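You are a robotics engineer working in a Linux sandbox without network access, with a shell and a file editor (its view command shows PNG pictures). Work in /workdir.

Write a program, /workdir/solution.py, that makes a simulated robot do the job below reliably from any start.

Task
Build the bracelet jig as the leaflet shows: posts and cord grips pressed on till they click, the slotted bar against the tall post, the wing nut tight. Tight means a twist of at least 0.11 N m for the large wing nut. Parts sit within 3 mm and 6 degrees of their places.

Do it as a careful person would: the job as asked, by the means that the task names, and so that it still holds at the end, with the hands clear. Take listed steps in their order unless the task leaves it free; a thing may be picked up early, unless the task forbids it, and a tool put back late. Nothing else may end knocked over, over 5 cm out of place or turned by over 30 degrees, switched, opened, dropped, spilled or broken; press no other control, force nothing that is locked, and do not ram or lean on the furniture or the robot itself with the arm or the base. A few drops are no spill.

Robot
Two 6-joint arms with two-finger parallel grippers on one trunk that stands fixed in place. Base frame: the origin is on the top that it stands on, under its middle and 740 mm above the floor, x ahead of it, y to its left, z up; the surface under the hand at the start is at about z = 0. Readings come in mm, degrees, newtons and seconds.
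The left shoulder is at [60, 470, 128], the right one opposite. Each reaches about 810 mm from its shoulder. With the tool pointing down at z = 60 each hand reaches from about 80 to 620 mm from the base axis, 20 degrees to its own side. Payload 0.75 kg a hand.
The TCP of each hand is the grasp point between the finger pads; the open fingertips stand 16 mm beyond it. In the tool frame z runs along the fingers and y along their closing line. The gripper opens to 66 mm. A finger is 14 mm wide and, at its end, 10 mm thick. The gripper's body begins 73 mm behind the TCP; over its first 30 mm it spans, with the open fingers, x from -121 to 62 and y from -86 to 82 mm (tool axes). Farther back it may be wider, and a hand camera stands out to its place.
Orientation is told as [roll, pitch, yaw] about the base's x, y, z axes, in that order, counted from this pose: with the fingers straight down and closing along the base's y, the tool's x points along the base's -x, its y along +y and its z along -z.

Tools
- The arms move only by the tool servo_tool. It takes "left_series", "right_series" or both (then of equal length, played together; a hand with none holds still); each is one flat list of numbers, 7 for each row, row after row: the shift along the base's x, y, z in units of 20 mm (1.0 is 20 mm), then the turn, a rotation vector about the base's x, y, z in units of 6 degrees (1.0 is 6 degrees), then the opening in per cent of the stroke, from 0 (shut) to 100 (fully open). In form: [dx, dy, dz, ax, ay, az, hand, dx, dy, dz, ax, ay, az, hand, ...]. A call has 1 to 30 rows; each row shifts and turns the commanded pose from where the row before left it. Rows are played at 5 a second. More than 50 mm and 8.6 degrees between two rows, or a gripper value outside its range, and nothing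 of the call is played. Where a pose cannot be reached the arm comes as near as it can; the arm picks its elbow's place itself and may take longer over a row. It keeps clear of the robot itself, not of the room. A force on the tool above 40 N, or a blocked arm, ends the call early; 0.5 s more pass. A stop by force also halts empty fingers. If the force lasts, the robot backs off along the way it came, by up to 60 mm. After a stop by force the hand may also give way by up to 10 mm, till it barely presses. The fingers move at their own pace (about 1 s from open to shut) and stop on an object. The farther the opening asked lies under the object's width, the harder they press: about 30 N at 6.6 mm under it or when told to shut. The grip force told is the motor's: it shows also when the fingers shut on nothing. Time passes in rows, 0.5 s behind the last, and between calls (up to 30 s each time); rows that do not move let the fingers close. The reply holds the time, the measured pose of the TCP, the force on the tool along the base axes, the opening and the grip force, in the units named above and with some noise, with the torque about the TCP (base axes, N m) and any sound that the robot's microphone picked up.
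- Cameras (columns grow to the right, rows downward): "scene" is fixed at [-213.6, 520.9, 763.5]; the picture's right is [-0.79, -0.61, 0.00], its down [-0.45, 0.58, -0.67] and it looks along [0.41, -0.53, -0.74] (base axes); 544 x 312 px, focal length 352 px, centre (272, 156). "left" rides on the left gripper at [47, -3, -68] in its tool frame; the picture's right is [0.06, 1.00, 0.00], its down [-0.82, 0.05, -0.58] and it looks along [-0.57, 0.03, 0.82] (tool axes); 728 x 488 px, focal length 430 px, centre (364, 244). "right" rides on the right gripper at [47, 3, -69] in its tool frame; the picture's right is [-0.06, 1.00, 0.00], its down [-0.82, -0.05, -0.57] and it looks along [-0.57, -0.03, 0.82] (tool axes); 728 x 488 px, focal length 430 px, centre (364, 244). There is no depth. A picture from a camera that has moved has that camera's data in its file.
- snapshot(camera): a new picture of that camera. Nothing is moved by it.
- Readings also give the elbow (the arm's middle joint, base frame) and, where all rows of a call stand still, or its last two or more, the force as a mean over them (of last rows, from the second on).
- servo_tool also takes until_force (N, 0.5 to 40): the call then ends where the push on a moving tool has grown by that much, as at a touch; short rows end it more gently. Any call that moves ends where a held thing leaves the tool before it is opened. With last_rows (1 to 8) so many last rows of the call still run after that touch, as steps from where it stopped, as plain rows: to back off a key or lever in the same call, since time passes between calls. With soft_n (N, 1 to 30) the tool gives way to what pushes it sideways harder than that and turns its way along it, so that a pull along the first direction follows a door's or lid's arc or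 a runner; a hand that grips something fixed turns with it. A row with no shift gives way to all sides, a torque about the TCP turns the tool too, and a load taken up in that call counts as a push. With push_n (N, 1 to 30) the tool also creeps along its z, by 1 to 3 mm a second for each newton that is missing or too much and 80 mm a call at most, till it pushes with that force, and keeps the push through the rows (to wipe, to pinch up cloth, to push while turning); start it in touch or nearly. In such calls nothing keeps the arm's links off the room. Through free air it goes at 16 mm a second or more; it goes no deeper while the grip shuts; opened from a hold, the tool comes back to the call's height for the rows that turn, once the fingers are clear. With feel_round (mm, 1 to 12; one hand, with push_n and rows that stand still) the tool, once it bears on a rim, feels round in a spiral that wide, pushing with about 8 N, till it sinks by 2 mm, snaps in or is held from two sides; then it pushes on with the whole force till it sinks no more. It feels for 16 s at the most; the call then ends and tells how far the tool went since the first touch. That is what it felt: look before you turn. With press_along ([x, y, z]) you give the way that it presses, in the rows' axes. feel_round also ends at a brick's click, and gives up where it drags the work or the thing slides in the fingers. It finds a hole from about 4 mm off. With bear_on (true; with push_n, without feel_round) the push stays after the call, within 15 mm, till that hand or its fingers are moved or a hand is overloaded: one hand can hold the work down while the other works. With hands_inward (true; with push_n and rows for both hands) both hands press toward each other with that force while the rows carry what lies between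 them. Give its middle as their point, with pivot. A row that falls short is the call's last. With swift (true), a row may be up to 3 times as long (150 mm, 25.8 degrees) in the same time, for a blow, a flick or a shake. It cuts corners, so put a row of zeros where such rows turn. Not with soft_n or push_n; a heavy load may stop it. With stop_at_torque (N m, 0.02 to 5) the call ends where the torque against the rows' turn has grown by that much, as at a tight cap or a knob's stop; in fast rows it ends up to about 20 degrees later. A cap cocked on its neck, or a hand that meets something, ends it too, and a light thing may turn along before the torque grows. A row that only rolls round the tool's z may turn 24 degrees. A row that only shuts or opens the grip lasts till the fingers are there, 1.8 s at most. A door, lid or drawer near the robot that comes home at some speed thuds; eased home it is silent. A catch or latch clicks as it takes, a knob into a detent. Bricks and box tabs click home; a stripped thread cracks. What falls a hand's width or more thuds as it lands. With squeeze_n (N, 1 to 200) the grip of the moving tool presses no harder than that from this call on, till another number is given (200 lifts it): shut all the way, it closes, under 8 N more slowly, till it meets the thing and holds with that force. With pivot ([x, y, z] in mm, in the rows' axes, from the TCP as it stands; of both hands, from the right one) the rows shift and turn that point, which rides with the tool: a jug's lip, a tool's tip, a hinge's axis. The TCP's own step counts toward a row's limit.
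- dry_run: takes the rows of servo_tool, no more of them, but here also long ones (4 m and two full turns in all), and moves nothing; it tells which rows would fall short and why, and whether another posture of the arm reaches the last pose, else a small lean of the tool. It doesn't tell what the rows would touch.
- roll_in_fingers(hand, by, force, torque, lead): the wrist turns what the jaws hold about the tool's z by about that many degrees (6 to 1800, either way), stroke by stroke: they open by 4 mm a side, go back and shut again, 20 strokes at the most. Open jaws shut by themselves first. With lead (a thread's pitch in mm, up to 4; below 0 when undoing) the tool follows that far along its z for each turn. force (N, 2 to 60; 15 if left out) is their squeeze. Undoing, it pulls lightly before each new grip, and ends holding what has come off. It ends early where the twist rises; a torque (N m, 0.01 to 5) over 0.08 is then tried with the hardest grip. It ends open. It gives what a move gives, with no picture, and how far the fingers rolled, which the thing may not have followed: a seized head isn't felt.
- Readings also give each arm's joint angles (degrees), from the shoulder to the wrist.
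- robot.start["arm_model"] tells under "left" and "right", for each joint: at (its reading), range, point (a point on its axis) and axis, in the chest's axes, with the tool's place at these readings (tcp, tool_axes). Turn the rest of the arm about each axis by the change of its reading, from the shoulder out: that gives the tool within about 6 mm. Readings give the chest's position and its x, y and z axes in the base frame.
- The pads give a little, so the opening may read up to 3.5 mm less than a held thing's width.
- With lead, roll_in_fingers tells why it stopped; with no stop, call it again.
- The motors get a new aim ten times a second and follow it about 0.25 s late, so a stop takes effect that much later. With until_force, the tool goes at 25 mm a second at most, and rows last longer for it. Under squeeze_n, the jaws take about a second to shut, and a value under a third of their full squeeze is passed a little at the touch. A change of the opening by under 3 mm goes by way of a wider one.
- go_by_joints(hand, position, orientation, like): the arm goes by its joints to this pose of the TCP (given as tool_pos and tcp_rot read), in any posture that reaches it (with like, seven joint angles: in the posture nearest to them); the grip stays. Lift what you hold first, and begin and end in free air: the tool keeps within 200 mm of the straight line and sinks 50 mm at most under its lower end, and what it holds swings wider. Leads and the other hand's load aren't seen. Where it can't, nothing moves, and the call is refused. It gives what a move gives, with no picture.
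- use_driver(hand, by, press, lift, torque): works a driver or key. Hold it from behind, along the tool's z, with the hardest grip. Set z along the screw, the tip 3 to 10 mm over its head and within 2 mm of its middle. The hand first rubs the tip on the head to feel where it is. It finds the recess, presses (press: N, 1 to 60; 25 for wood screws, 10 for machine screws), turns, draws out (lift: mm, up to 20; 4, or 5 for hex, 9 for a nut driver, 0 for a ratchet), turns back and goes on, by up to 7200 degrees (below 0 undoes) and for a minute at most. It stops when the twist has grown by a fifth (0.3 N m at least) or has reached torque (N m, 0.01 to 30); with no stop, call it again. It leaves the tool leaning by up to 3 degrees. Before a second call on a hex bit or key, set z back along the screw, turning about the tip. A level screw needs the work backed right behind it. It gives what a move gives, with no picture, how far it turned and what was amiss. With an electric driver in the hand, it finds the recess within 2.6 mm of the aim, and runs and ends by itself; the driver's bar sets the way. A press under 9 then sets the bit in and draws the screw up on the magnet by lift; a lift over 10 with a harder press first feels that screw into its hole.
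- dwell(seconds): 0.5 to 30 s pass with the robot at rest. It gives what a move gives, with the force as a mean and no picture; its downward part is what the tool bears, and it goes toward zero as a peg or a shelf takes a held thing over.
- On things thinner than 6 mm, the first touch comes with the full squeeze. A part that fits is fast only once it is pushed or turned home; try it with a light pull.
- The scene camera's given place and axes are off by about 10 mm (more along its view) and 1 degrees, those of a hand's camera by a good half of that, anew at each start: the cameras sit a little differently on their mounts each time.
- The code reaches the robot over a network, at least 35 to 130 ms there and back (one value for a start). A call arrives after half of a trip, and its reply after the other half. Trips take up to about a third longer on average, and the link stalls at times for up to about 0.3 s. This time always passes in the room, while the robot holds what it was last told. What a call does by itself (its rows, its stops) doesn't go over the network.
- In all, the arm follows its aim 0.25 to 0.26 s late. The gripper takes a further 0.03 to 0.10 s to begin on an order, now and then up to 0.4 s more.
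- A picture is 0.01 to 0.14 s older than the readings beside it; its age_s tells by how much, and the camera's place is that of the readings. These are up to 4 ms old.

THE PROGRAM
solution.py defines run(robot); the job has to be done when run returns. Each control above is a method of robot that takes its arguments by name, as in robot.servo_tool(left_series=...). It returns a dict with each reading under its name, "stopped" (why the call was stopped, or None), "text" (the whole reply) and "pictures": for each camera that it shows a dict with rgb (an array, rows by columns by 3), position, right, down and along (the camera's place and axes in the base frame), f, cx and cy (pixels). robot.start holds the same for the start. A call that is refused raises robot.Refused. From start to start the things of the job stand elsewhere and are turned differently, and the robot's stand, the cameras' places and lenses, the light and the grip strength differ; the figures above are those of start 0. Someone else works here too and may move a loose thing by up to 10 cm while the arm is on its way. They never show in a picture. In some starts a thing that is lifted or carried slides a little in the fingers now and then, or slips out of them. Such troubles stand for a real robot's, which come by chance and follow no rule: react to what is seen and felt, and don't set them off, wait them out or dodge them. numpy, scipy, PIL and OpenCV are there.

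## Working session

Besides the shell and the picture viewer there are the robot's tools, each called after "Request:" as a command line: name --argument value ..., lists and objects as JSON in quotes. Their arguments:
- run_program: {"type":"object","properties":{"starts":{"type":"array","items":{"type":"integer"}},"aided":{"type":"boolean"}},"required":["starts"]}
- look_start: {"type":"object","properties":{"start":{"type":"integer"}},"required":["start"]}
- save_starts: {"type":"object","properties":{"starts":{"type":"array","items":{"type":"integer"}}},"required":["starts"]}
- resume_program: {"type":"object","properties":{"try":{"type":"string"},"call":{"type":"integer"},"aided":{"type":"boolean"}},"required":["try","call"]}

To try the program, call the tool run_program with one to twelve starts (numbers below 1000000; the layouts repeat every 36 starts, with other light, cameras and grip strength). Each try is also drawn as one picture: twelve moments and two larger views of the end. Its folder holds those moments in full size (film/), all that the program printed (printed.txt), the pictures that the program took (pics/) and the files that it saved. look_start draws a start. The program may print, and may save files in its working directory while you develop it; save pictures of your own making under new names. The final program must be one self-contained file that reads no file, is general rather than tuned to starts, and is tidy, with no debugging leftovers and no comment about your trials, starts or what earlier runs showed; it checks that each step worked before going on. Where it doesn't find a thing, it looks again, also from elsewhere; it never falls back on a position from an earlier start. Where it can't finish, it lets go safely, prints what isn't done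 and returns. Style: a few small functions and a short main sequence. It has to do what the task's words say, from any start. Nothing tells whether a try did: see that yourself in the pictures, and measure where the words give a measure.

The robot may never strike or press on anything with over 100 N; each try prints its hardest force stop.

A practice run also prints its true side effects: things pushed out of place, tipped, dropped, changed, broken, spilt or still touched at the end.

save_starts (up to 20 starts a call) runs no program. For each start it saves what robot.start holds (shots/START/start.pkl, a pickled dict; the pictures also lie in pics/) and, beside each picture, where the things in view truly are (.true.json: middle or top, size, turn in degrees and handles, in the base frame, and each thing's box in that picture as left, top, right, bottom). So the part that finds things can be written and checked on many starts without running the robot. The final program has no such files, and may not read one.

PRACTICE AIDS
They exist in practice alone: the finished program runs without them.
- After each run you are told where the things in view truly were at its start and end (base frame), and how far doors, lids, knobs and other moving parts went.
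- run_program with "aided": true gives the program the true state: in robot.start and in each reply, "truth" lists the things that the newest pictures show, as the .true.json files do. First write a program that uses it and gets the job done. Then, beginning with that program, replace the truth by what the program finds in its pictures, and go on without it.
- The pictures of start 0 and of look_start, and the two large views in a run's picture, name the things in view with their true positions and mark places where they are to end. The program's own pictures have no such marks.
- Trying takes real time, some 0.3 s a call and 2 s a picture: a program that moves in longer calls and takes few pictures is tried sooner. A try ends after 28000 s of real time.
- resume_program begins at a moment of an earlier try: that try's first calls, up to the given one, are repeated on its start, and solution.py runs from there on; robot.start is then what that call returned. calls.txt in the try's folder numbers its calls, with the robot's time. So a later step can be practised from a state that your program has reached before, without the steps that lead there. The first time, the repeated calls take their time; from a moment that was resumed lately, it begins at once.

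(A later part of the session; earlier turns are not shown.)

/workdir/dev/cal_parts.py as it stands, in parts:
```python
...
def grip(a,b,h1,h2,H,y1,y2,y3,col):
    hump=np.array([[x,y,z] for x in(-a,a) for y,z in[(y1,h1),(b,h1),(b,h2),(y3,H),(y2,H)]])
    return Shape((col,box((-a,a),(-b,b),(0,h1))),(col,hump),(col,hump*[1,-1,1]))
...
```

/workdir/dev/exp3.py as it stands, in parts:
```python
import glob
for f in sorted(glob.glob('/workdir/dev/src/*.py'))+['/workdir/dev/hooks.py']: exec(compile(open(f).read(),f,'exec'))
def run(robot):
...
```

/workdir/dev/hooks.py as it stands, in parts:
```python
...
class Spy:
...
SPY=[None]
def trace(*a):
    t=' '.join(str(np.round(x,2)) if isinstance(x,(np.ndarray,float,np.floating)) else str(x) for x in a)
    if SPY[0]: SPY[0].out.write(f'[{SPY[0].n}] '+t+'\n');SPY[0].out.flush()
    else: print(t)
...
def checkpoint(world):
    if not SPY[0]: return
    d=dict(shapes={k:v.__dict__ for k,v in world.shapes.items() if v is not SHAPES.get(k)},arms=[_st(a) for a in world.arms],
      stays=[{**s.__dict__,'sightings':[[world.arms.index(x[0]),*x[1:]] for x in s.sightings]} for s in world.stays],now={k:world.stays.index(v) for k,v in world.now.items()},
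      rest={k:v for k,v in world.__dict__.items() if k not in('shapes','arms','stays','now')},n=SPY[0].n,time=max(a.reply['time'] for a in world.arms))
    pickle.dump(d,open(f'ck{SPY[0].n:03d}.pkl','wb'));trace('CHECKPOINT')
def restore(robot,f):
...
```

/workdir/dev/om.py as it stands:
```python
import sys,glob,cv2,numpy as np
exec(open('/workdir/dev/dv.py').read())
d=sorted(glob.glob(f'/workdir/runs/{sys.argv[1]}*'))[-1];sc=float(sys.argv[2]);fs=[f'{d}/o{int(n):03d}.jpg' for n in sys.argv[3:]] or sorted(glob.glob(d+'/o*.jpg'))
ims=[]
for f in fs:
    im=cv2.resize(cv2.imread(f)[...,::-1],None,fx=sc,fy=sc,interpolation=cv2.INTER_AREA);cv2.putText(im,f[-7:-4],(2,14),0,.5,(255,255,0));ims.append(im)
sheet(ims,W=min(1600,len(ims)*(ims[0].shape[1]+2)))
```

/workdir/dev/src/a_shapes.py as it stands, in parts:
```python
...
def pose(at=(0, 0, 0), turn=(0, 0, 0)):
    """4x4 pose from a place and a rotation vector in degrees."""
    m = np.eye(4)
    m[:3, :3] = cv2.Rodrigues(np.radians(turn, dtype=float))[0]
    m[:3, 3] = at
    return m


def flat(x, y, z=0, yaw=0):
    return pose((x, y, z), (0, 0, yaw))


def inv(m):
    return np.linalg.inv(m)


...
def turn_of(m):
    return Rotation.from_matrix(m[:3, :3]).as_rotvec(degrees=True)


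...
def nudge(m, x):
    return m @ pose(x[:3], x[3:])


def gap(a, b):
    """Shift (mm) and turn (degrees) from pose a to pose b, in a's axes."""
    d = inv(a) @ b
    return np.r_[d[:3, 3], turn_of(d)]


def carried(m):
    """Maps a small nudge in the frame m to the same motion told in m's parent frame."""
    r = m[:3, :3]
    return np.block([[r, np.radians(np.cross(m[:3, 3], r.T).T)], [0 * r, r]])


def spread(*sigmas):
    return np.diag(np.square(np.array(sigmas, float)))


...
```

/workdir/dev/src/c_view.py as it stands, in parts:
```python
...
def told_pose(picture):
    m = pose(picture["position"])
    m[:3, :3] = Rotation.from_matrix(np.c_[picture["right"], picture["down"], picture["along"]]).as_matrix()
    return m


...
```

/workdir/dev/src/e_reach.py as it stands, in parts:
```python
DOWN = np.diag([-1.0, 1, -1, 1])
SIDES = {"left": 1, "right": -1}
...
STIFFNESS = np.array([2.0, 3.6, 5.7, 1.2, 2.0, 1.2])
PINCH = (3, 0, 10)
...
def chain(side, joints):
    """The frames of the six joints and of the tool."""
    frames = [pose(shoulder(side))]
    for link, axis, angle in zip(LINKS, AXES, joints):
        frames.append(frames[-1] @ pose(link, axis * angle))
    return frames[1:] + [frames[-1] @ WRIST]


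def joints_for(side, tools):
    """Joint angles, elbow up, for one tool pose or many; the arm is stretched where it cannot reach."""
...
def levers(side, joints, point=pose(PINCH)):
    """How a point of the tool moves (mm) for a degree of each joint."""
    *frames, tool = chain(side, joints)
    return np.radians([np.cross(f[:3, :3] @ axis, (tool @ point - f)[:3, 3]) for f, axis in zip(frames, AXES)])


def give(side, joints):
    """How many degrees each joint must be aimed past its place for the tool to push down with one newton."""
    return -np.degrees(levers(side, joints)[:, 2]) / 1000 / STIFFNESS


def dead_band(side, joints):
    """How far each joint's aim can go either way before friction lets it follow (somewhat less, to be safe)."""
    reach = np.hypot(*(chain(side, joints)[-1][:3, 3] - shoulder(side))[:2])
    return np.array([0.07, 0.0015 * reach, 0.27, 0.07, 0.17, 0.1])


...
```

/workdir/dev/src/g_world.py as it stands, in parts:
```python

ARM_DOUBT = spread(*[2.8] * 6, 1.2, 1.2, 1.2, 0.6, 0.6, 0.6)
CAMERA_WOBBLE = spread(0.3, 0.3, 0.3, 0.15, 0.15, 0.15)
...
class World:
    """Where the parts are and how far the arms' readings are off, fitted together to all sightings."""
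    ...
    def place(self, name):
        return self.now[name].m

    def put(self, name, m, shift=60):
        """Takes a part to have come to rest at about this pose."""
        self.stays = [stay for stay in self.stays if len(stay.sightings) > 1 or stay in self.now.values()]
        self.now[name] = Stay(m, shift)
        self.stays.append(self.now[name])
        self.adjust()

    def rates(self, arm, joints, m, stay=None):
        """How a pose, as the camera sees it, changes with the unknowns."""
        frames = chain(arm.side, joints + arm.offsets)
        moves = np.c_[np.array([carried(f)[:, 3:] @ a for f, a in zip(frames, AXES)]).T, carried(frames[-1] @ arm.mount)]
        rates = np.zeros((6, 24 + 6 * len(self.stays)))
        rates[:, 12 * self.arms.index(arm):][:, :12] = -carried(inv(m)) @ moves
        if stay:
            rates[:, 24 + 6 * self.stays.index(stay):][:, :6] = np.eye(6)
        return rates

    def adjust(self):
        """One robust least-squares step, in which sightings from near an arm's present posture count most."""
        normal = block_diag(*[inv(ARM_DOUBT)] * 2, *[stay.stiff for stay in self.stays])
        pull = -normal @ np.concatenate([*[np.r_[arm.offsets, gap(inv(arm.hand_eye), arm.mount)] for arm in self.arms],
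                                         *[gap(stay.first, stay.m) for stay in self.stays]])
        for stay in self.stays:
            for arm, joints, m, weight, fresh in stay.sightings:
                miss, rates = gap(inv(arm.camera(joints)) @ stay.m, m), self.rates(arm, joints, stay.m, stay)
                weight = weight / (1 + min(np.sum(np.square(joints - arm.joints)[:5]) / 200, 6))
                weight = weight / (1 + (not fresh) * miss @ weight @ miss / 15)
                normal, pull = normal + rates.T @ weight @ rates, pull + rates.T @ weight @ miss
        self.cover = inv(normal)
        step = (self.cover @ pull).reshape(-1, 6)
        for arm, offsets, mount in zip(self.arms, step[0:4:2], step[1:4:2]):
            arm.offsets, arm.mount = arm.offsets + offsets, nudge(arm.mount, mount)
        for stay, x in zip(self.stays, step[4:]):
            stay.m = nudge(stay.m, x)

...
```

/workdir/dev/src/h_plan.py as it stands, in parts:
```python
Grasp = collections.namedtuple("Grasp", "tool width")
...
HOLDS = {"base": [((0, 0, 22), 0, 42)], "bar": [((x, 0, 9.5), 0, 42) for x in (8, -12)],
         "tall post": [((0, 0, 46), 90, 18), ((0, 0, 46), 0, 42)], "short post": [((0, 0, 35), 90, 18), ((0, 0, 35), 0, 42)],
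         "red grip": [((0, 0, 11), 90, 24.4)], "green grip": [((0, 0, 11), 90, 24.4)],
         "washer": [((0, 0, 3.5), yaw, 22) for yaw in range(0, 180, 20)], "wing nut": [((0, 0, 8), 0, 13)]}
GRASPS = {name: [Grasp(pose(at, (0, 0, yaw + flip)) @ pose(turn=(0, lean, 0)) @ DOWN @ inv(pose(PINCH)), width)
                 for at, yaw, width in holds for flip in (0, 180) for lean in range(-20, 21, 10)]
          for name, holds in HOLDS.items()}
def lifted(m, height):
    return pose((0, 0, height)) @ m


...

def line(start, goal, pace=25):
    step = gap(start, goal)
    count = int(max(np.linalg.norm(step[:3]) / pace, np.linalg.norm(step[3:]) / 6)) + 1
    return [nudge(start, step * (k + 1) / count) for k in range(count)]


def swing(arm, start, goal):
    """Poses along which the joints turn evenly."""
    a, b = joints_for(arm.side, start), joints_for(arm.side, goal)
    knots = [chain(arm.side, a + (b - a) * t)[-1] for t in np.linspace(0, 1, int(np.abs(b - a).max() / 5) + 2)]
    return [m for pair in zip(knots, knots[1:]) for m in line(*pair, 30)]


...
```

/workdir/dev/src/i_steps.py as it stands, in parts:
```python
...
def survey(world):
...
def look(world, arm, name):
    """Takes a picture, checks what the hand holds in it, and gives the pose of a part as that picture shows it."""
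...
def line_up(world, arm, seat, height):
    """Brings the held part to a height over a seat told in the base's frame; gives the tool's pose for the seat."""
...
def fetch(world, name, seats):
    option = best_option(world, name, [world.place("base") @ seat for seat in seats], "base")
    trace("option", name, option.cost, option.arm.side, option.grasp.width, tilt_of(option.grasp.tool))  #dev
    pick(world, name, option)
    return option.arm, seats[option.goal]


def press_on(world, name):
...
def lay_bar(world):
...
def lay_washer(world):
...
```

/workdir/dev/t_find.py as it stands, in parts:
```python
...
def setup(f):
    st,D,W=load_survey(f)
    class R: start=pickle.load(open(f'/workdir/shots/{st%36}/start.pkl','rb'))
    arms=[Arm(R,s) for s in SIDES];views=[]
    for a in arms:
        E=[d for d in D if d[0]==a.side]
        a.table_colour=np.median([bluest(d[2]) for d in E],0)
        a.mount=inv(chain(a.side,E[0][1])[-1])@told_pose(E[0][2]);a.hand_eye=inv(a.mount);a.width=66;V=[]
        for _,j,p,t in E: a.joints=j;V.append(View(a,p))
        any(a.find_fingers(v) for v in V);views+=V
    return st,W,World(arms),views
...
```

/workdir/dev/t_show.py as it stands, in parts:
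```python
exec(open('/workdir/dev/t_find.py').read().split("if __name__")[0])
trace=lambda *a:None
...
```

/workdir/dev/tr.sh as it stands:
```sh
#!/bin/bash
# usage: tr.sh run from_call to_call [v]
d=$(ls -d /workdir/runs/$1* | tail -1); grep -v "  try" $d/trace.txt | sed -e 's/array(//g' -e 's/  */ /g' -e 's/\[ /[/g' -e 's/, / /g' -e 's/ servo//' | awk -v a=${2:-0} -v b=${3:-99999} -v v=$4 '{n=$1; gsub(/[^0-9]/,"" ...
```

```bash
cd /workdir/dev; cat > src/f_arm.py <<'E'


class Trouble(Exception):
    """A step did not go as planned."""


class Arm:
    """One arm. Poses are true ones, in the base frame; the joints' offsets and the skew lead to them from the readings."""

    def __init__(self, robot, side):
        self.robot, self.side = robot, side
        self.opening, self.held, self.grip, self.table_colour = 66, None, None, None
        self.offsets, self.skew, self.slack, self.push = np.zeros(6), np.eye(4), np.zeros(6), 0
        self.note(robot.start)
        self.aim = self.aim_for(self.joints)
        self.hand_eye = inv(told_pose(robot.start["pictures"][side])) @ chain(side, self.joints)[-1]

    def note(self, reply):
        self.reply, self.width = reply, reply[self.side + "_grip_width"]
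        reading = pose(reply[self.side + "_tool_pos"])
        reading[:3, :3] = Rotation.from_euler("xyz", reply[self.side + "_tcp_rot"], degrees=True).as_matrix()
        self.joints = joints_for(self.side, reading @ DOWN)

    def tool(self, joints=None):
        return chain(self.side, (self.joints if joints is None else joints) + self.offsets)[-1] @ self.skew

    def camera(self, joints=None):
        return self.tool(joints) @ inv(self.hand_eye)

    def joints_at(self, tool):
        return joints_for(self.side, tool @ inv(self.skew)) - self.offsets

    def aim_for(self, joints):
        """Where the soft joints must be aimed to stand there against friction, their weight and the push."""
        return joints + self.slack - np.degrees(levers(self.side, joints)[:, 2]) * (self.push / STIFFNESS - SAG) / 1000

    def send(self, aims, **options):
        """Plays one row for each set of joint angles. False if the move was cut short."""
        path = [chain(self.side, aim)[-1] for aim in [self.aim, *aims]]
        rows = [[*(b - a)[:3, 3] / 20, *turn_of(b @ inv(a)) / 6, self.opening / 0.66] for a, b in zip(path, path[1:])]
        for first in range(0, len(rows), 30):
            series = np.ravel(rows[first:first + 30]).tolist()
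            self.note(self.robot.servo_tool(**{self.side + "_series": series}, **options))
            if self.reply["stopped"] or "short by" in self.reply["text"]:
                if "as far along" in self.reply["text"]:
                    self.aim = np.r_[self.aim[:5], self.joints[5]]
                else:
                    self.aim, self.push = self.joints, 0
                return False
        self.aim = aims[-1]
        return True

    def play(self, tools, push=0):
        """Moves through these poses, one a row, while the downward push (N) goes over to the given one."""
        joints, aims = self.joints, []
        error = np.clip(self.aim - self.aim_for(joints), -0.8, 0.8)
        for tool, self.push in zip(tools, np.linspace(self.push, push, len(tools) + 1)[1:]):
            before, joints = joints, self.joints_at(tool)
            band = dead_band(self.side, joints)
            self.slack = np.clip(self.slack + 5 * (joints - before), -band, band)
            aims.append(self.aim_for(joints) + error)
        while max(np.abs(aims[0] - self.aim) / [4, 2, 3, 7, 7, 7]) > 1 and np.abs(gap(*(chain(self.side, q)[-1] for q in (self.aim, aims[0])))
                                                                                  / [27, 27, 27, 4.5, 4.5, 7]).max() > 1:
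            aims.insert(0, (self.aim + aims[0]) / 2)
        return self.send(aims)

    def slide(self, goal, pace=20, **options):
        """Moves in a straight line, at most pace mm a row."""
        return self.play(line(self.tool(), goal, pace), **options)

    def bear(self, push):
        """Pushes down on what is under the hand; with no push, the joints are left to stand by their friction."""
        before = self.aim_for(self.joints)
        self.push, self.slack = push, np.zeros(6)
        return self.send(np.linspace(self.aim, self.aim_for(self.joints), 4)[1:])

    def roll(self, angle, **options):
        """Turns the last joint alone."""
        return self.send(self.aim + np.linspace(0, np.eye(6)[5] * angle, int(abs(angle) / 8) + 2)[1:], **options)

    def settle(self, goal, point=pose(PINCH), sideways=0.7, height=2.5):
        """Corrects till a point of the tool is near enough its goal; small misses are left to the lightest joints."""
        for _ in range(8):
            miss = ((goal - self.tool()) @ point)[:3, 3]
            if abs(miss[2]) > height or np.hypot(*miss[:2]) > 4 or np.abs(gap(self.tool(), goal)[3:]).max() > 1.3:
                moved = self.slide(goal)
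            elif np.hypot(*miss[:2]) > sideways:
                joints = self.joints.copy()
                joints[[0, 4]] += np.linalg.solve(levers(self.side, joints, point)[[0, 4], :2].T, miss[:2])
                moved = self.play([self.tool(joints)])
            else:
                return
            if not moved:
                raise Trouble(f"the {self.side} arm was stopped")

    def set_fingers(self, opening, **options):
        self.opening = opening
        self.send([self.aim], **options)

    def snapshot(self):
        return self.robot.snapshot(camera=self.side)["pictures"][self.side]

    def find_fingers(self, view):
        """Learns how the camera sits on the gripper from where the fingers show in its picture."""
        doubt = spread(8, 8, 8, 0.6, 0.6, 0.6)
        m, support, _ = fit(view, view.fingers, self.hand_eye, self.hand_eye, doubt, reaches=(60, 40, 25, 14, 7, 4))
        trace("fingers", self.side, support, gap(self.hand_eye, m))  #dev
        if support > 0.85:
            self.hand_eye = m
        return support > 0.85
E
python3 - <<'E'
p='/workdir/dev/src/f_arm.py';s=open(p).read()
a=s.index('        while max(np.abs(aims[0]');b=s.index('        return self.send(aims)')
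s=s[:a]+s[b:]
s=s.replace('''        before = self.aim_for(self.joints)
        self.push, self.slack''','''        self.push, self.slack''')
s=s.replace('''        """Plays one row for each set of joint angles. False if the move was cut short."""
        path = [chain(self.side, aim)[-1] for aim in [self.aim, *aims]]
''','''        """Aims the joints at one set of angles after the other. False if the move was cut short."""
        knots = [chain(self.side, aim)[-1] for aim in [self.aim, *aims]]
        path = knots[:1] + [m for pair in zip(knots, knots[1:]) for m in line(*pair, 48, 8.4)]
''')
open(p,'w').write(s)
p='/workdir/dev/src/h_plan.py';s=open(p).read()
a=s.index('def line(');b=s.index('def swing')
ln=s[a:b].replace('pace=25','pace=25, turn=6').replace('/ 6))','/ turn))');s=s[:a]+s[b:]
open(p,'w').write(s)
p='/workdir/dev/src/a_shapes.py';s=open(p).read()
s=s.replace('def carried(m):',ln+'def carried(m):');open(p,'w').write(s)
p='/workdir/dev/src/e_reach.py';s=open(p).read()
a=s.index('def give(');b=s.index('def dead_band');s=s[:a]+s[b:]
s=s.replace('PINCH =','SAG = np.array([0, 1.3, 1.7, 5, 5, 0])\nPINCH =');open(p,'w').write(s)
p='/workdir/dev/src/g_world.py';s=open(p).read()
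s=s.replace('carried(frames[-1] @ arm.mount)','carried(frames[-1] @ arm.skew)').replace('gap(inv(arm.hand_eye), arm.mount)','gap(np.eye(4), arm.skew)').replace('for arm, offsets, mount in','for arm, offsets, skew in').replace('arm.offsets, arm.mount = arm.offsets + offsets, nudge(arm.mount, mount)','arm.offsets, arm.skew = arm.offsets + offsets, nudge(arm.skew, skew)').replace('1.2, 1.2, 1.2, 0.6, 0.6, 0.6)','0.6, 0.6, 0.6, 0.6, 0.6, 0.6)')
open(p,'w').write(s)
p='/workdir/dev/hooks.py';s=open(p).read()
s=s.replace("trace('CHECKPOINT')","trace('CHECKPOINT',*[np.r_[a.offsets,gap(np.eye(4),a.skew)].round(1) for a in world.arms])");open(p,'w').write(s)
p='/workdir/dev/t_find.py';s=open(p).read()
s=s.replace("a.mount=inv(chain(a.side,E[0][1])[-1])@told_pose(E[0][2]);a.hand_eye=inv(a.mount)","a.hand_eye=inv(told_pose(E[0][2]))@chain(a.side,E[0][1])[-1]");open(p,'w').write(s)
E
cat > ../solution.py <<'E'
import glob
for f in sorted(glob.glob('/workdir/dev/src/*.py'))+['/workdir/dev/hooks.py']: exec(compile(open(f).read(),f,'exec'))
def run(robot):
    robot=SPY[0]=Spy(robot);world=World([Arm(robot,s) for s in SIDES])
    survey(world);checkpoint(world);press_on(world,'tall post');lay_bar(world);lay_washer(world)
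    GRASPS['wing nut']=[Grasp(pose((0,0,9),(0,0,f))@DOWN@inv(pose((0.5,0,10))),13) for f in (0,180)]
    arm,seat=fetch(world,'wing nut',[SEATS['wing nut']@flat(0,0,0,y) for y in range(0,360,30)])
    seat=seat@flat(0,0,0,arm.joints_at(world.place('base')@seat@inv(arm.grip))[5]+90)
    trace('j6',arm.joints_at(world.place('base')@seat@inv(arm.grip)),arm.grip[:3,3])
    goal=line_up(world,arm,seat,14);checkpoint(world)
    arm.slide(lifted(goal,7),pace=2)
    for k in range(24):
        arm.bear(10);ok=arm.roll(180,stop_at_torque=.15);trace('z',(arm.tool()@arm.grip)[:3,3],arm.joints)
        if not ok: break
        arm.bear(0);arm.set_fingers(46);arm.roll(-180)
        if k%3==0:
            arm.held=None;world.put('base',world.place('base'),10);look(world,arm,'base')
        arm.set_fingers(0);arm.held='wing nut'
    checkpoint(world);arm.bear(14)
    for k in range(25): arm.roll(3)
    arm.bear(0);arm.set_fingers(46);arm.held=None;arm.slide(lifted(arm.tool(),40));world.put('base',world.place('base'),10);look(world,arm,'base')
E
```

```text
(no output)
```

Request:
run_program --starts '[10]' --aided true

```text
start 10: the program crashed; ended at 130 s after 53 calls; force stops 0; side effects: none; picture: runs/025_start10/film.png
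truly, at the start (base frame, mm): ruled jig base middle [243.0, -13.0, 27.0], turned -1.0 degrees; slotted jig bar middle [204.0, 145.0, 12.0], turned -88.0 degrees; nylon washer middle [225.0, -134.0, 18.0], turned -68.0 degrees; tall jig post middle [117.0, -225.0, 29.0], turned 122.0 degrees; large wing nut middle [308.0, -196.0, 8.0], turned 71.0 degrees; short jig post middle [40.0, 188.0, 23.0], turned 82.0 degrees; cord grip middle [103.0, 266.0, 12.0], turned -48.0 degrees; cord grip middle [207.0, -305.0, 12.0], turned 116.0 degrees; jig leaflet middle [502.0, 138.0, 133.0], turned -96.0 degrees; hardware rest middle [235.0, -159.0, 8.0], turned -68.0 degrees; masking tape roll middle [570.0, 450.0, 12.0], turned -90.0 degrees
truly, at the end (base frame, mm): ruled jig base middle [243.0, -13.0, 27.0], turned -1.0 degrees; slotted jig bar middle [204.0, 145.0, 12.0], turned -88.0 degrees; tall jig post middle [183.0, -11.0, 39.0], turned 13.0 degrees; short jig post middle [40.0, 188.0, 23.0], turned 82.0 degrees; cord grip middle [103.0, 266.0, 12.0], turned -48.0 degrees; sealed paste pot middle [550.0, 550.0, 42.0], turned -90.0 degrees; jig leaflet middle [502.0, 138.0, 133.0], turned -96.0 degrees; masking tape roll middle [570.0, 450.0, 12.0], turned -90.0 degrees
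Traceback (most recent call last):
  File "solution.py", line 5, in run
    survey(world);checkpoint(world);press_on(world,'tall post');lay_bar(world);lay_washer(world)
                                    ~~~~~~~~^^^^^^^^^^^^^^^^^^^
  File "/workdir/dev/src/i_steps.py", line 116, in press_on
    look(world, arm, "base")
    ~~~~^^^^^^^^^^^^^^^^^^^^
  File "/workdir/dev/src/i_steps.py", line 42, in look
    raise Trouble(f"the {name} is not where it was")
<run_path>.Trouble: the base is not where it was
```

```bash
cd /workdir/dev; ./tr.sh 025 | grep "grip\|option\|CHECK\|miss\|heard\|stopped\|j6\|\] z" | grep -v found; n=$(./tr.sh 025 | grep j6 | tr -d '[' | cut -d] -f1); [ -n "$n" ] && ./tr.sh 025 $((n+4)) 999  | grep truth
```

```text
[27] CHECKPOINT [-0.3 0.4 -0.6 0.4 0.1 4.5 -0.1 -0.1 -0. 0.1 -0.4 0.2] [-0.3 0.8 -0.7 -1.3 1.5 6.4 -0.1 0.1 -0.1 -0.2 -0.5 0.3]
[27] option tall post 0.0 right 18 180.0
[38] grip None 17.0 [0.52 0.41 1.07 -0.27 -0.26 -0.08]
[41] miss [1.54 -1.16 15.28 0.11 0.23 -0.25]
[46] miss [-0.32 0.4 -1.81 0.29 -0.16 -0.23]
```

```bash
cd /workdir/dev; ./tr.sh 025 28 999 v; python3 om.py 025 0.4
```

```text
 #28 r n30 d[-19. 147.9 -59.7] -> [237.8 -322.6 186.5] [-1.1 -0.9 108.9] F[-0.2 -0.1 4.9] Tz-0.01 w34.3 
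 #29 r n30 d[-131.1 97.6 -59.3] -> [106.9 -225.2 125.2] [-2.0 0.8 -142.1] F[1.7 0.5 4.2] Tz0.0 w34.3 
[30] look tall post ([0.85 1. ]) [2.62 -1.08 2.29 0.4  -0.2  -0.06]))
[30] truth talljigpos:[117,-225,29]y122t0z[0,58]
[30] left [0.21 0.13 0.35 0.32 -0.2 0. ]
 #31 r n3 d[2.3 2.7 -42.3] -> [108.0 -221.1 85.5] [-2.0 0.9 -141.7] F[-0.2 0.4 4.2] Tz0.02 w34.3 
[32] look tall post ([0.92 1. ]) [0.64 0.24 -0.02 0.1  -0.23 0.03]))
[32] truth talljigpos:[117,-225,29]y122t0z[0,58]
[32] left [0.3 0.11 0.03 0.11 -0.2 0.01]
 #33 r n2 d[0.5 -1.3 -27.5] -> [109.2 -223.1 57.4] [-2.0 1.0 -142.6] F[0.1 1.2 4.7] Tz0.04 w34.3 
 #34 r n1 d[-1.2 1.4 0.1] -> [109.6 -222.1 56.6] [-2.3 1.3 -142.8] F[0.9 2.1 4.1] Tz0.01 w34.3 
 #35 r n1 d[-0.5 2.6 3.7] -> [107.6 -222.5 57.4] [-1.9 0.8 -142.0] F[-1.3 -5.7 -1.8] Tz-0.03 w34.3 
 #36 r n1 d[1.9 1.7 0.1] -> [108.1 -220.2 57.0] [-2.2 1.1 -142.2] F[-1.7 -3.3 -0.3] Tz-0.04 w34.3 
 #37 r n1 d[0.3 -2.8 -0.1] -> [109.2 -222.0 56.8] [-1.8 0.7 -142.3] F[-1.3 -4.9 -0.8] Tz0.03 w34.3 
 #38 r n1 d[-0. -0. 0.] -> [109.3 -221.9 56.9] [-1.8 0.7 -142.3] F[0.0 -1.0 0.5] Tz-0.02 w17.0 
[38] grip None 17.0 [0.52 0.41 1.07 -0.27 -0.26 -0.08]
 #39 r n2 d[-0.2 0.4 28.6] -> [109.4 -222.3 80.4] [-1.7 0.5 -142.3] F[1.0 1.0 -6.3] Tz-0.02 w17.0 
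[39] travel right [146.85 -11.79 120.78] 18
 #40 r n27 d[31.8 214.6 41.9] -> [143.5 -7.8 122.8] [1.1 -1.2 95.9] F[-2.8 -11.8 -3.2] Tz-0.01 w17.0 
[41] held tall post 0.87 [0.25 0.44 -3.23 0.65 0.05 -0.2 ]
[41] look base ([0.93 0.62]) [-0.41 0.53 0.42 0.63 0.22 0.05]))
[41] truth ruledjigba:[243,-13,27]y-1t0z[0,54] talljigpos:[149,-14,90]y-1t1z[61,120]
[41] left [-0.16 0.33 -0.03 0.42 0.25 0.05]
[41] miss [1.54 -1.16 15.28 0.11 0.23 -0.25]
 #42 r n1 d[-1.5 0.2 -18.1] -> [140.8 -6.1 109.7] [0.6 -1.6 96.0] F[0.0 1.9 3.8] Tz0.02 w17.0 
 #43 r n1 d[1.7 -2.1 -0.1] -> [140.5 -7.9 106.3] [0.8 -1.0 96.0] F[-1.6 -5.3 0.7] Tz-0.01 w17.0 
 #44 r n1 d[1.3 2.3 0.1] -> [140.4 -6.9 105.7] [0.7 -1.2 96.0] F[-0.6 -1.3 1.9] Tz-0.02 w17.0 
 #45 r n1 d[1.2 0.2 0. ] -> [141.2 -6.4 105.8] [0.7 -1.4 95.8] F[-0.4 0.8 2.2] Tz0.01 w17.0 
[46] held tall post 0.88 [0. 0.04 -0.01 0.05 -0. 0.05]
[46] look base ([0.92 0.62]) [-0.3  0.37 -0.02 0.57 0.23 0. ]))
[46] truth ruledjigba:[243,-13,27]y-1t0z[0,54] talljigpos:[147,-12,73]y-1t1z[44,103]
[46] left [-0.19 0.27 -0.06 0.44 0.21 0.01]
[46] miss [-0.32 0.4 -1.81 0.29 -0.16 -0.23]
 #47 r n5 d[0.1 0.2 -14.3] -> [142.9 -3.4 103.2] [0.6 -2.3 96.0] F[-0.4 0.0 13.0] Tz-0.04 w17.0 
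 #48 r n4 d[-2.7 -8.4 -30. ] -> [142.5 -2.4 98.6] [0.3 -2.8 96.1] F[-0.7 0.7 33.4] Tz0.04 w17.3 
 #49 r n3 d[1. 5.8 21.7] -> [142.6 -2.5 98.5] [0.4 -2.6 96.2] F[-1.0 -0.2 15.9] Tz-0.02 w17.0 
[50] held tall post 0.86 [-0.18 -2.36 4.79 -2.67 0.2 0.02]
[50] look base ([0.91 0.62]) [-0.5  0.64 -0.44 0.49 0.26 0.05]))
[50] truth ruledjigba:[243,-13,27]y-1t0z[0,54] talljigpos:[149,-9,71]y0t1z[41,100]
[50] left [-0.36 0.47 -0.31 0.41 0.23 0.04]
 #51 r n1 d[0. 0. 0.] -> [142.9 -6.1 86.6] [0.9 -1.0 96.1] F[-1.6 -2.7 1.2] Tz0.02 w31.2 
 #52 r n3 d[-0.1 0.4 59.5] -> [141.7 -9.2 129.0] [0.9 -0.4 96.0] F[0.9 1.3 -5.2] Tz0.01 w31.2 
[53] look base ([0.54 0.78]) [1.41 0.4  -0.32 0.24 1.56 0.21]))
[53] truth ruledjigba:[243,-13,27]y-1t0z[0,54]
```

View /workdir/dev/m.png

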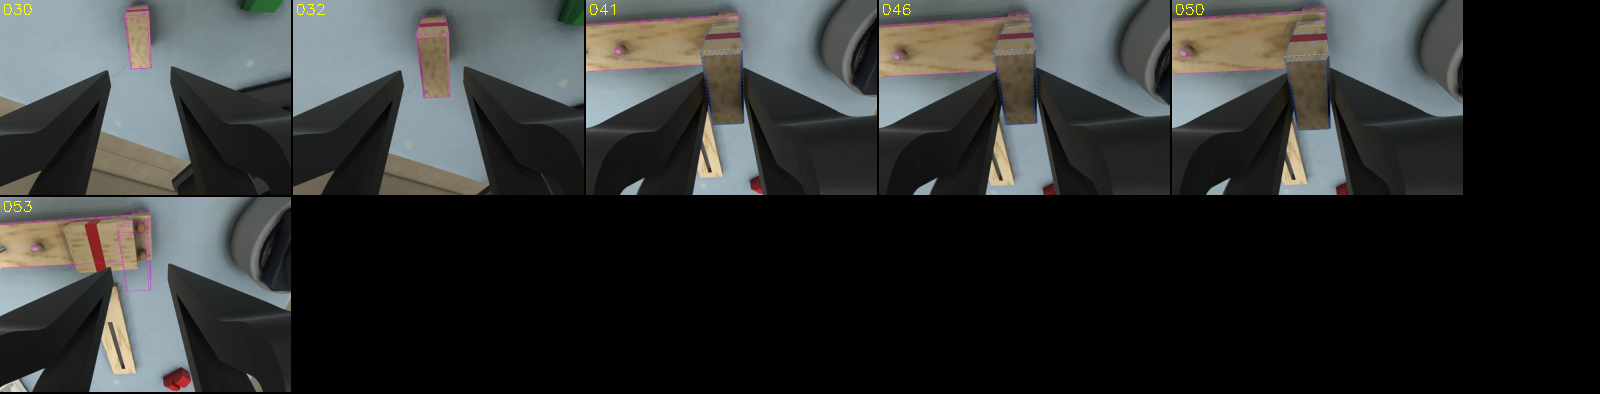

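```bash
cd /workdir/dev; cp ../solution.py exp4.py; cat > ../solution.py <<'E'
import glob
for f in sorted(glob.glob('/workdir/dev/src/*.py'))+['/workdir/dev/hooks.py']: exec(compile(open(f).read(),f,'exec'))
def run(robot):
    robot=SPY[0]=Spy(robot);world=restore(robot,'/workdir/runs/025_start10/ck027.pkl');n='tall post'
    arm,seat=fetch(world,n,[SEATS[n],SEATS[n]@HALF_TURN]);rng=np.random.default_rng(0)
    line_up(world,arm,seat,16)
    rel=lambda:gap(world.place('base')@SEATS[n],arm.tool()@arm.grip@inv(seat)@SEATS[n])
    for k in range(26):
        off=flat(*rng.uniform(-2,2,2)*(k>0))
        arm.settle(lifted(world.place('base')@off@seat@inv(arm.grip),16),arm.grip,sideways=1.2)
        look(world,arm,'base');a=rel()
        arm.slide(lifted(arm.tool(),6-a[2]),pace=2.5);b=rel();ok=b[2]<10
        if ok: world.put('base',world.place('base'),3);look(world,arm,'base')
        trace('TRY',ok,a,b[:3],rel() if ok else '')
        arm.slide(lifted(arm.tool(),19-b[2]),pace=4)
        if not ok: world.put('base',world.place('base'),3)
E
```

```text
(no output)
```

Request:
resume_program --try "025_start10" --call 27 --aided true

```text
start 10: the program ran to its end; ended at 241 s after 147 calls; force stops 0; side effects: jk tall is still touched; picture: runs/026_start10/film.png
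truly, at the start (base frame, mm): ruled jig base middle [243.0, -13.0, 27.0], turned -1.0 degrees; slotted jig bar middle [204.0, 145.0, 12.0], turned -88.0 degrees; nylon washer middle [225.0, -134.0, 18.0], turned -68.0 degrees; tall jig post middle [117.0, -225.0, 29.0], turned 122.0 degrees; large wing nut middle [308.0, -196.0, 8.0], turned 71.0 degrees; short jig post middle [40.0, 188.0, 23.0], turned 82.0 degrees; cord grip middle [103.0, 266.0, 12.0], turned -48.0 degrees; cord grip middle [207.0, -305.0, 12.0], turned 116.0 degrees; jig leaflet middle [502.0, 138.0, 133.0], turned -96.0 degrees; hardware rest middle [235.0, -159.0, 8.0], turned -68.0 degrees; masking tape roll middle [570.0, 450.0, 12.0], turned -90.0 degrees
truly, at the end (base frame, mm): ruled jig base middle [240.0, -24.0, 27.0], turned 3.0 degrees; slotted jig bar middle [204.0, 145.0, 12.0], turned -88.0 degrees; tall jig post middle [145.0, -30.0, 76.0], turned 3.0 degrees; short jig post middle [40.0, 188.0, 23.0], turned 82.0 degrees; cord grip middle [103.0, 266.0, 12.0], turned -48.0 degrees; cord grip middle [207.0, -305.0, 12.0], turned 116.0 degrees; sealed paste pot middle [550.0, 550.0, 42.0], turned -90.0 degrees; jig leaflet middle [502.0, 138.0, 133.0], turned -96.0 degrees; masking tape roll middle [570.0, 450.0, 12.0], turned -90.0 degrees
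```

```bash
cd /workdir/dev; ./tr.sh 026 | grep "TRY\|heard"
```

```text
[47] TRY True [0.08 0.22 14.77 -0.46 -0.01 -0.35] [-0.18 0.69 8.72] [0.05 0.2 8.58 -0.3 -0.08 -0.28]
[52] TRY False [-2.26 -0.4 16.72 -0.85 0.01 -0.33] [-2.71 0.66 11.37] 
[58] TRY False [1.88 2.98 18.53 -0.01 -0.29 0. ] [2.16 4.94 11.13] 
[64] TRY True [0.42 1.36 14.94 -1.81 0.18 -0.16] [-0.48 -0.72 2.58] [-0.01 -0.11 2.71 -2.79 0.4 -0.39]
[68] TRY False [-0.65 2.81 17.54 -0.35 0.06 0.06] [-0.48 6.28 11.24] 
[72] TRY False [1.67 -2.24 14.4 -1.95 -0.1 -0.1 ] [1.8 -1.04 11.71] 
[77] TRY True [1.18 -1.78 15.97 0.01 0.28 0.16] [0.62 -1.24 7.34] [0.14 -0.13 7.31 0.19 0.27 -0.25]
[81] TRY True [0.53 -0.06 16.28 -0.21 0.2 -0.51] [0.66 0.67 8.53] [0.16 0.26 8.5 0.11 0.13 -0.83]
[85] TRY False [0.68 1.76 17.8 0.22 0.09 -1.01] [1.72 6.53 11.34] 
[90] TRY True [-0.2 0.54 17.75 -1.5 -0.02 -0.87] [-0.41 0.6 6.54] [-0.11 0.46 6.54 -1.61 -0.03 -0.28]
[95] TRY False [-2.61 -1.72 17.03 -0.21 0.13 0.2 ] [-1.53 -1.41 11.48] 
[100] TRY False [1.21 0.38 16.03 -1.19 0.07 -0.3 ] [2.04 3.23 11.79] 
[106] TRY True [0.42 -0.59 16.35 -0.54 0.17 0.08] [-0.61 0.46 7.1 ] [-0.12 0.04 7.1 -0.3 0.1 0.05]
[113] TRY False [1.79 2.2 17.02 -0.13 0.06 -0.25] [2.37 4.07 11.41] 
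[117] TRY False [0.7 1.42 17.27 -1.63 0.05 -0.39] [0.68 4.22 11.54] 
[122] TRY False [1.05 -2.44 16.81 -0.12 0.1 0.37] [1.23 0.52 11.31] 
[127] TRY True [-0.96 -0.3 16.08 -1.1 -0.07 -0.12] [-0.6 0.99 7.12] [-0.06 0.21 7.14 -0.89 -0.18 -0.04]
[132] TRY False [0.66 0.96 16.43 0.26 -0. -0.23] [0.43 2.84 11.76] 
[136] TRY False [0.3 1.46 16.09 -0.8 0.08 -0.05] [0.79 4.02 11.59] 
[140] TRY False [1.35 0.63 16.96 -0.85 -0.27 -0.35] [2.69 4.19 11.6 ] 
[145] TRY True [0.78 -0.65 16.97 -0.68 -0.05 0.1 ] [0.26 -0.16 6.21] [0.37 -0.33 6.28 -0.36 0. 0.09]
[151] TRY True [-0.11 0.6 16.16 0.13 -0.05 0.09] [-0.94 0.01 5.55] [-0.04 -0.29 5.62 0.27 0.01 0.2 ]
[157] TRY False [-0.46 3.02 15.55 -0.24 0.17 -0.42] [-0.05 6.01 11.54] 
[163] TRY True [-0.96 0.44 15.58 -2.02 0.17 -0.96] [-1.88 -0. 4.86] [0.35 -0.35 4.83 -2.56 0.4 -0.82]
[168] TRY False [-3.11 1.44 14.68 0.42 -0.08 0.25] [-3.32 3.67 12. ] 
[173] TRY True [0.27 -1.97 16.27 -0.75 -0.08 0.31] [0.12 0.59 6.66] [0.3 0.15 6.65 -0.39 0.08 0.32]
```

```bash
cd /workdir; ls; ls dev dev/src; wc -l dev/src/*.py; cat dev/src/a_shapes.py dev/src/b_parts.py
```

```text
dev
pics
runs
shots
solution.py
start0
dev:
an1.py
an10.py
an11.py
an2.py
an3.py
an4.py
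an5.py
an6.py
an7.py
an8.py
an9.py
cal_finger.py
cal_parts.py
cov.py
crop.py
dv.py
exp1.py
exp2.py
exp3.py
exp4.py
hooks.py
kin.py
lay.py
lib0.py
m.png
m2.png
m3.png
mont.py
o1.txt
obs0.pkl
obs14.pkl
obs4.pkl
old
om.py
ov.py
ov0.png
ov1.png
ov2.png
src
sv.py
t_008_right.png
t_022_right.png
t_027_right.png
t_find.py
t_show.py
t_v.py
tr.sh

dev/src:
a_shapes.py
b_parts.py
c_view.py
d_search.py
e_reach.py
f_arm.py
g_world.py
h_plan.py
i_steps.py
  132 dev/src/a_shapes.py
   54 dev/src/b_parts.py
  154 dev/src/c_view.py
   66 dev/src/d_search.py
   65 dev/src/e_reach.py
  107 dev/src/f_arm.py
  150 dev/src/g_world.py
   86 dev/src/h_plan.py
  142 dev/src/i_steps.py
  956 total
import collections
import functools
import itertools

import cv2
import numpy as np
from scipy.linalg import block_diag
from scipy.spatial import ConvexHull
from scipy.spatial.transform import Rotation

TABLE, WOOD, BEECH, RED, GREEN, DARK, STEEL, FINGER = range(8)


def pose(at=(0, 0, 0), turn=(0, 0, 0)):
    """4x4 pose from a place and a rotation vector in degrees."""
    m = np.eye(4)
    m[:3, :3] = cv2.Rodrigues(np.radians(turn, dtype=float))[0]
    m[:3, 3] = at
    return m


def flat(x, y, z=0, yaw=0):
    return pose((x, y, z), (0, 0, yaw))


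def inv(m):
    return np.linalg.inv(m)


def apply(m, points):
    return np.asarray(points, float) @ m[:3, :3].T + m[:3, 3]


def turn_of(m):
    return Rotation.from_matrix(m[:3, :3]).as_rotvec(degrees=True)


def yaw_of(m):
    return np.degrees(np.arctan2(m[1, 0] - m[0, 1], m[0, 0] + m[1, 1]))


def tilt_of(m):
    return np.degrees(np.arccos(np.clip(m[..., 2, 2], -1, 1)))


def nudge(m, x):
    return m @ pose(x[:3], x[3:])


def gap(a, b):
    """Shift (mm) and turn (degrees) from pose a to pose b, in a's axes."""
    d = inv(a) @ b
    return np.r_[d[:3, 3], turn_of(d)]


def line(start, goal, pace=25, turn=6):
    step = gap(start, goal)
    count = int(max(np.linalg.norm(step[:3]) / pace, np.linalg.norm(step[3:]) / turn)) + 1
    return [nudge(start, step * (k + 1) / count) for k in range(count)]


def carried(m):
    """Maps a small nudge in the frame m to the same motion told in m's parent frame."""
    r = m[:3, :3]
    return np.block([[r, np.radians(np.cross(m[:3, 3], r.T).T)], [0 * r, r]])


def spread(*sigmas):
    return np.diag(np.square(np.array(sigmas, float)))


def unit(v):
    return v / (np.linalg.norm(v, axis=-1, keepdims=True) + 1e-12)


def box(xs, ys, zs):
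    return np.array(list(itertools.product(xs, ys, zs)), float)


def rod(x, y, *rings):
    """A round solid about an upright axis, from (radius, height) rings."""
    a = np.radians(np.arange(0, 360, 18))
    return np.vstack([np.c_[x + r * np.cos(a), y + r * np.sin(a), z + 0 * a] for r, z in rings])


def planes_of(points):
    return np.unique(ConvexHull(points).equations.round(5), axis=0)


class Shape:
    """A union of convex solids, each (material, corner points), with points sampled along its edges."""

    def __init__(self, *solids, step=2.0, hulls=None):
        self.solids = solids
        corners = np.vstack([points for _, points in solids])
        self.hulls = hulls or [planes_of(box(*np.c_[corners.min(0), corners.max(0)]))]
        self.planes, rows = [], []
        for material, points in solids:
            hull = ConvexHull(points)
            self.planes.append(planes_of(points))
            for i, k in np.argwhere(hull.neighbors > np.arange(len(hull.neighbors))[:, None]):
                n1, n2 = hull.equations[[i, hull.neighbors[i, k]], :3]
                a, b = points[np.delete(hull.simplices[i], k)]
                if n1 @ n2 < 0.9995:
                    count = max(1, round(np.linalg.norm(b - a) / step))
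                    rows += [[*(a + (b - a) * (j + 0.5) / count), *(b - a) / count, *n1, *n2, material]
                             for j in range(count)]
        rows = np.array(rows)
        p, n1, n2 = rows[:, :3], rows[:, 6:9], rows[:, 9:12]
        side1, side2, both = (self.holds(p + 0.05 * n) for n in (n1 - n2, n2 - n1, n1 + n2))
        rows = rows[~(side1 & side2) & (both | ~(side1 | side2))]
        self.point, self.along, self.n1, self.n2 = np.split(rows[:, :12], 4, axis=1)
        self.material = rows[:, 12].astype(int)

    def holds(self, points):
        return np.any([(points @ q[:, :3].T + q[:, 3]).max(1) < 0 for q in self.planes], axis=0)


def cast(bodies, rays):
    """Depth, material and normal of what each ray from the camera meets first; bodies are (shape, pose in camera)."""
    depth, material, normal = np.full(len(rays), np.inf), np.full(len(rays), TABLE), np.zeros((len(rays), 3))
    for shape, m in bodies:
        origin, local = inv(m)[:3, 3], rays @ m[:3, :3]
        for (kind, _), q in zip(shape.solids, shape.planes):
            slope = local @ q[:, :3].T + 1e-12
            t = -(q[:, :3] @ origin + q[:, 3]) / slope
            entry = np.where(slope < 0, t, -np.inf)
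            near = entry.max(1)
            hit = (near < np.where(slope > 0, t, np.inf).min(1)) & (near > 0) & (near < depth)
            depth[hit], material[hit] = near[hit], kind
            normal[hit] = q[entry[hit].argmax(1), :3] @ m[:3, :3].T
    return depth, material, normal


def dowels(x, y, z):
    return [(BEECH, rod(x, side * y, (4.1, z - 1), (4.1, z + 10), (2.6, z + 12))) for side in (-1, 1)]


def pin(x, top):
    return STEEL, rod(x, 0, (2.85, 29), (2.85, top - 1), (2.05, top))


def post(height, band):
    block = np.vstack([box((-9, 9), (-21, 21), (0, height - 2.1)), box((-7.7, 7.7), (-19.7, 19.7), [height])])
    return Shape((WOOD, block), (band, box((-9.15, 9.15), (-21.15, 21.15), (height - 29.1, height - 19.1))))


def cord_grip(colour):
    profile = (0.7, 14.4), (24.5, 14.4), (24.5, 17.5), (12.5, 24.3), (4, 24.3)
    hump = np.array([(x, y, z) for x in (-12.2, 12.2) for y, z in profile])
    return Shape((colour, box((-12.2, 12.2), (-24.5, 24.5), (0, 14.4))), (colour, hump), (colour, hump * [1, -1, 1]))


def wing_nut():
    profile = (4, 3), (8.9, 3), (16.4, 10.5), (16, 14), (11.6, 16.3), (4, 8.8)
    wing = np.array([(x, y, z) for y in (-1.3, 1.3) for x, z in profile])
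    return Shape((STEEL, rod(0, 0, (6.8, 0), (5.3, 9.5))), (STEEL, wing), (STEEL, wing * [-1, 1, 1]),
                 (STEEL, rod(0, 0, (3.25, 9), (3.25, 9.55))), step=1.0)


@functools.cache
def fingers(opening):
    finger = np.vstack([box((-1.2, 8.8), (0, 1.4), [16]), box((-28.4, 22), (7.5, 34), [-56])]) + [0, opening / 2, 0]
    return Shape((FINGER, finger), (FINGER, finger * [1, -1, 1]), step=3.0)


SHAPES = {
    "base": Shape((WOOD, box((-104, 104), (-20.9, 20.9), (19.2, 29.8))),
                  *[(WOOD, box((end * 86, end * 104), (-20.9, 20.9), (0, 19.2))) for end in (-1, 1)],
                  *dowels(-95, 12.45, 29.8), pin(4, 40), pin(42, 53.7)),
    "tall post": post(58, RED),
    "bar": Shape(*[(WOOD, box((-95, 95), (side * 3.45, side * 20.9), (0.5, 10.8))) for side in (-1, 1)],
                 *[(WOOD, box(end, (-3.45, 3.45), (0.5, 10.8))) for end in ((-95, -79.6), (36.7, 95))],
                 *dowels(86, 9, 10.8)),
    "washer": Shape((DARK, rod(0, 0, (11, 0), (11, 3))), (BEECH, rod(0, 0, (3.4, 2), (3.4, 3.05)))),
    "wing nut": wing_nut(),
    "short post": post(47, GREEN),
    "red grip": cord_grip(RED),
    "green grip": cord_grip(GREEN),
    "rest": Shape((BEECH, box((-50, 50), (-22, 22), (0, 7))), (BEECH, box((-33, -21), (-20, 20), (6, 15.7)))),
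    "leaflet": Shape((WOOD, np.vstack([box((-210, 210), (-96, -90), [0]), box((-210, 210), (38, 44), [265])])), step=10),
    "robot": Shape((DARK, rod(0, 0, (44, 0), (44, 40))), (DARK, np.vstack([rod(0, 0, (33, 40)), rod(-76, 0, (24, 260))])),
                   *[(DARK, rod(60, y, (r, 0), (r, top))) for y in (-470, 470) for r, top in ((108, 18), (76, 150))], step=20),
}
for each in ("base", "bar", "rest", "leaflet", "robot"):
    SHAPES[each].hulls = SHAPES[each].planes
```

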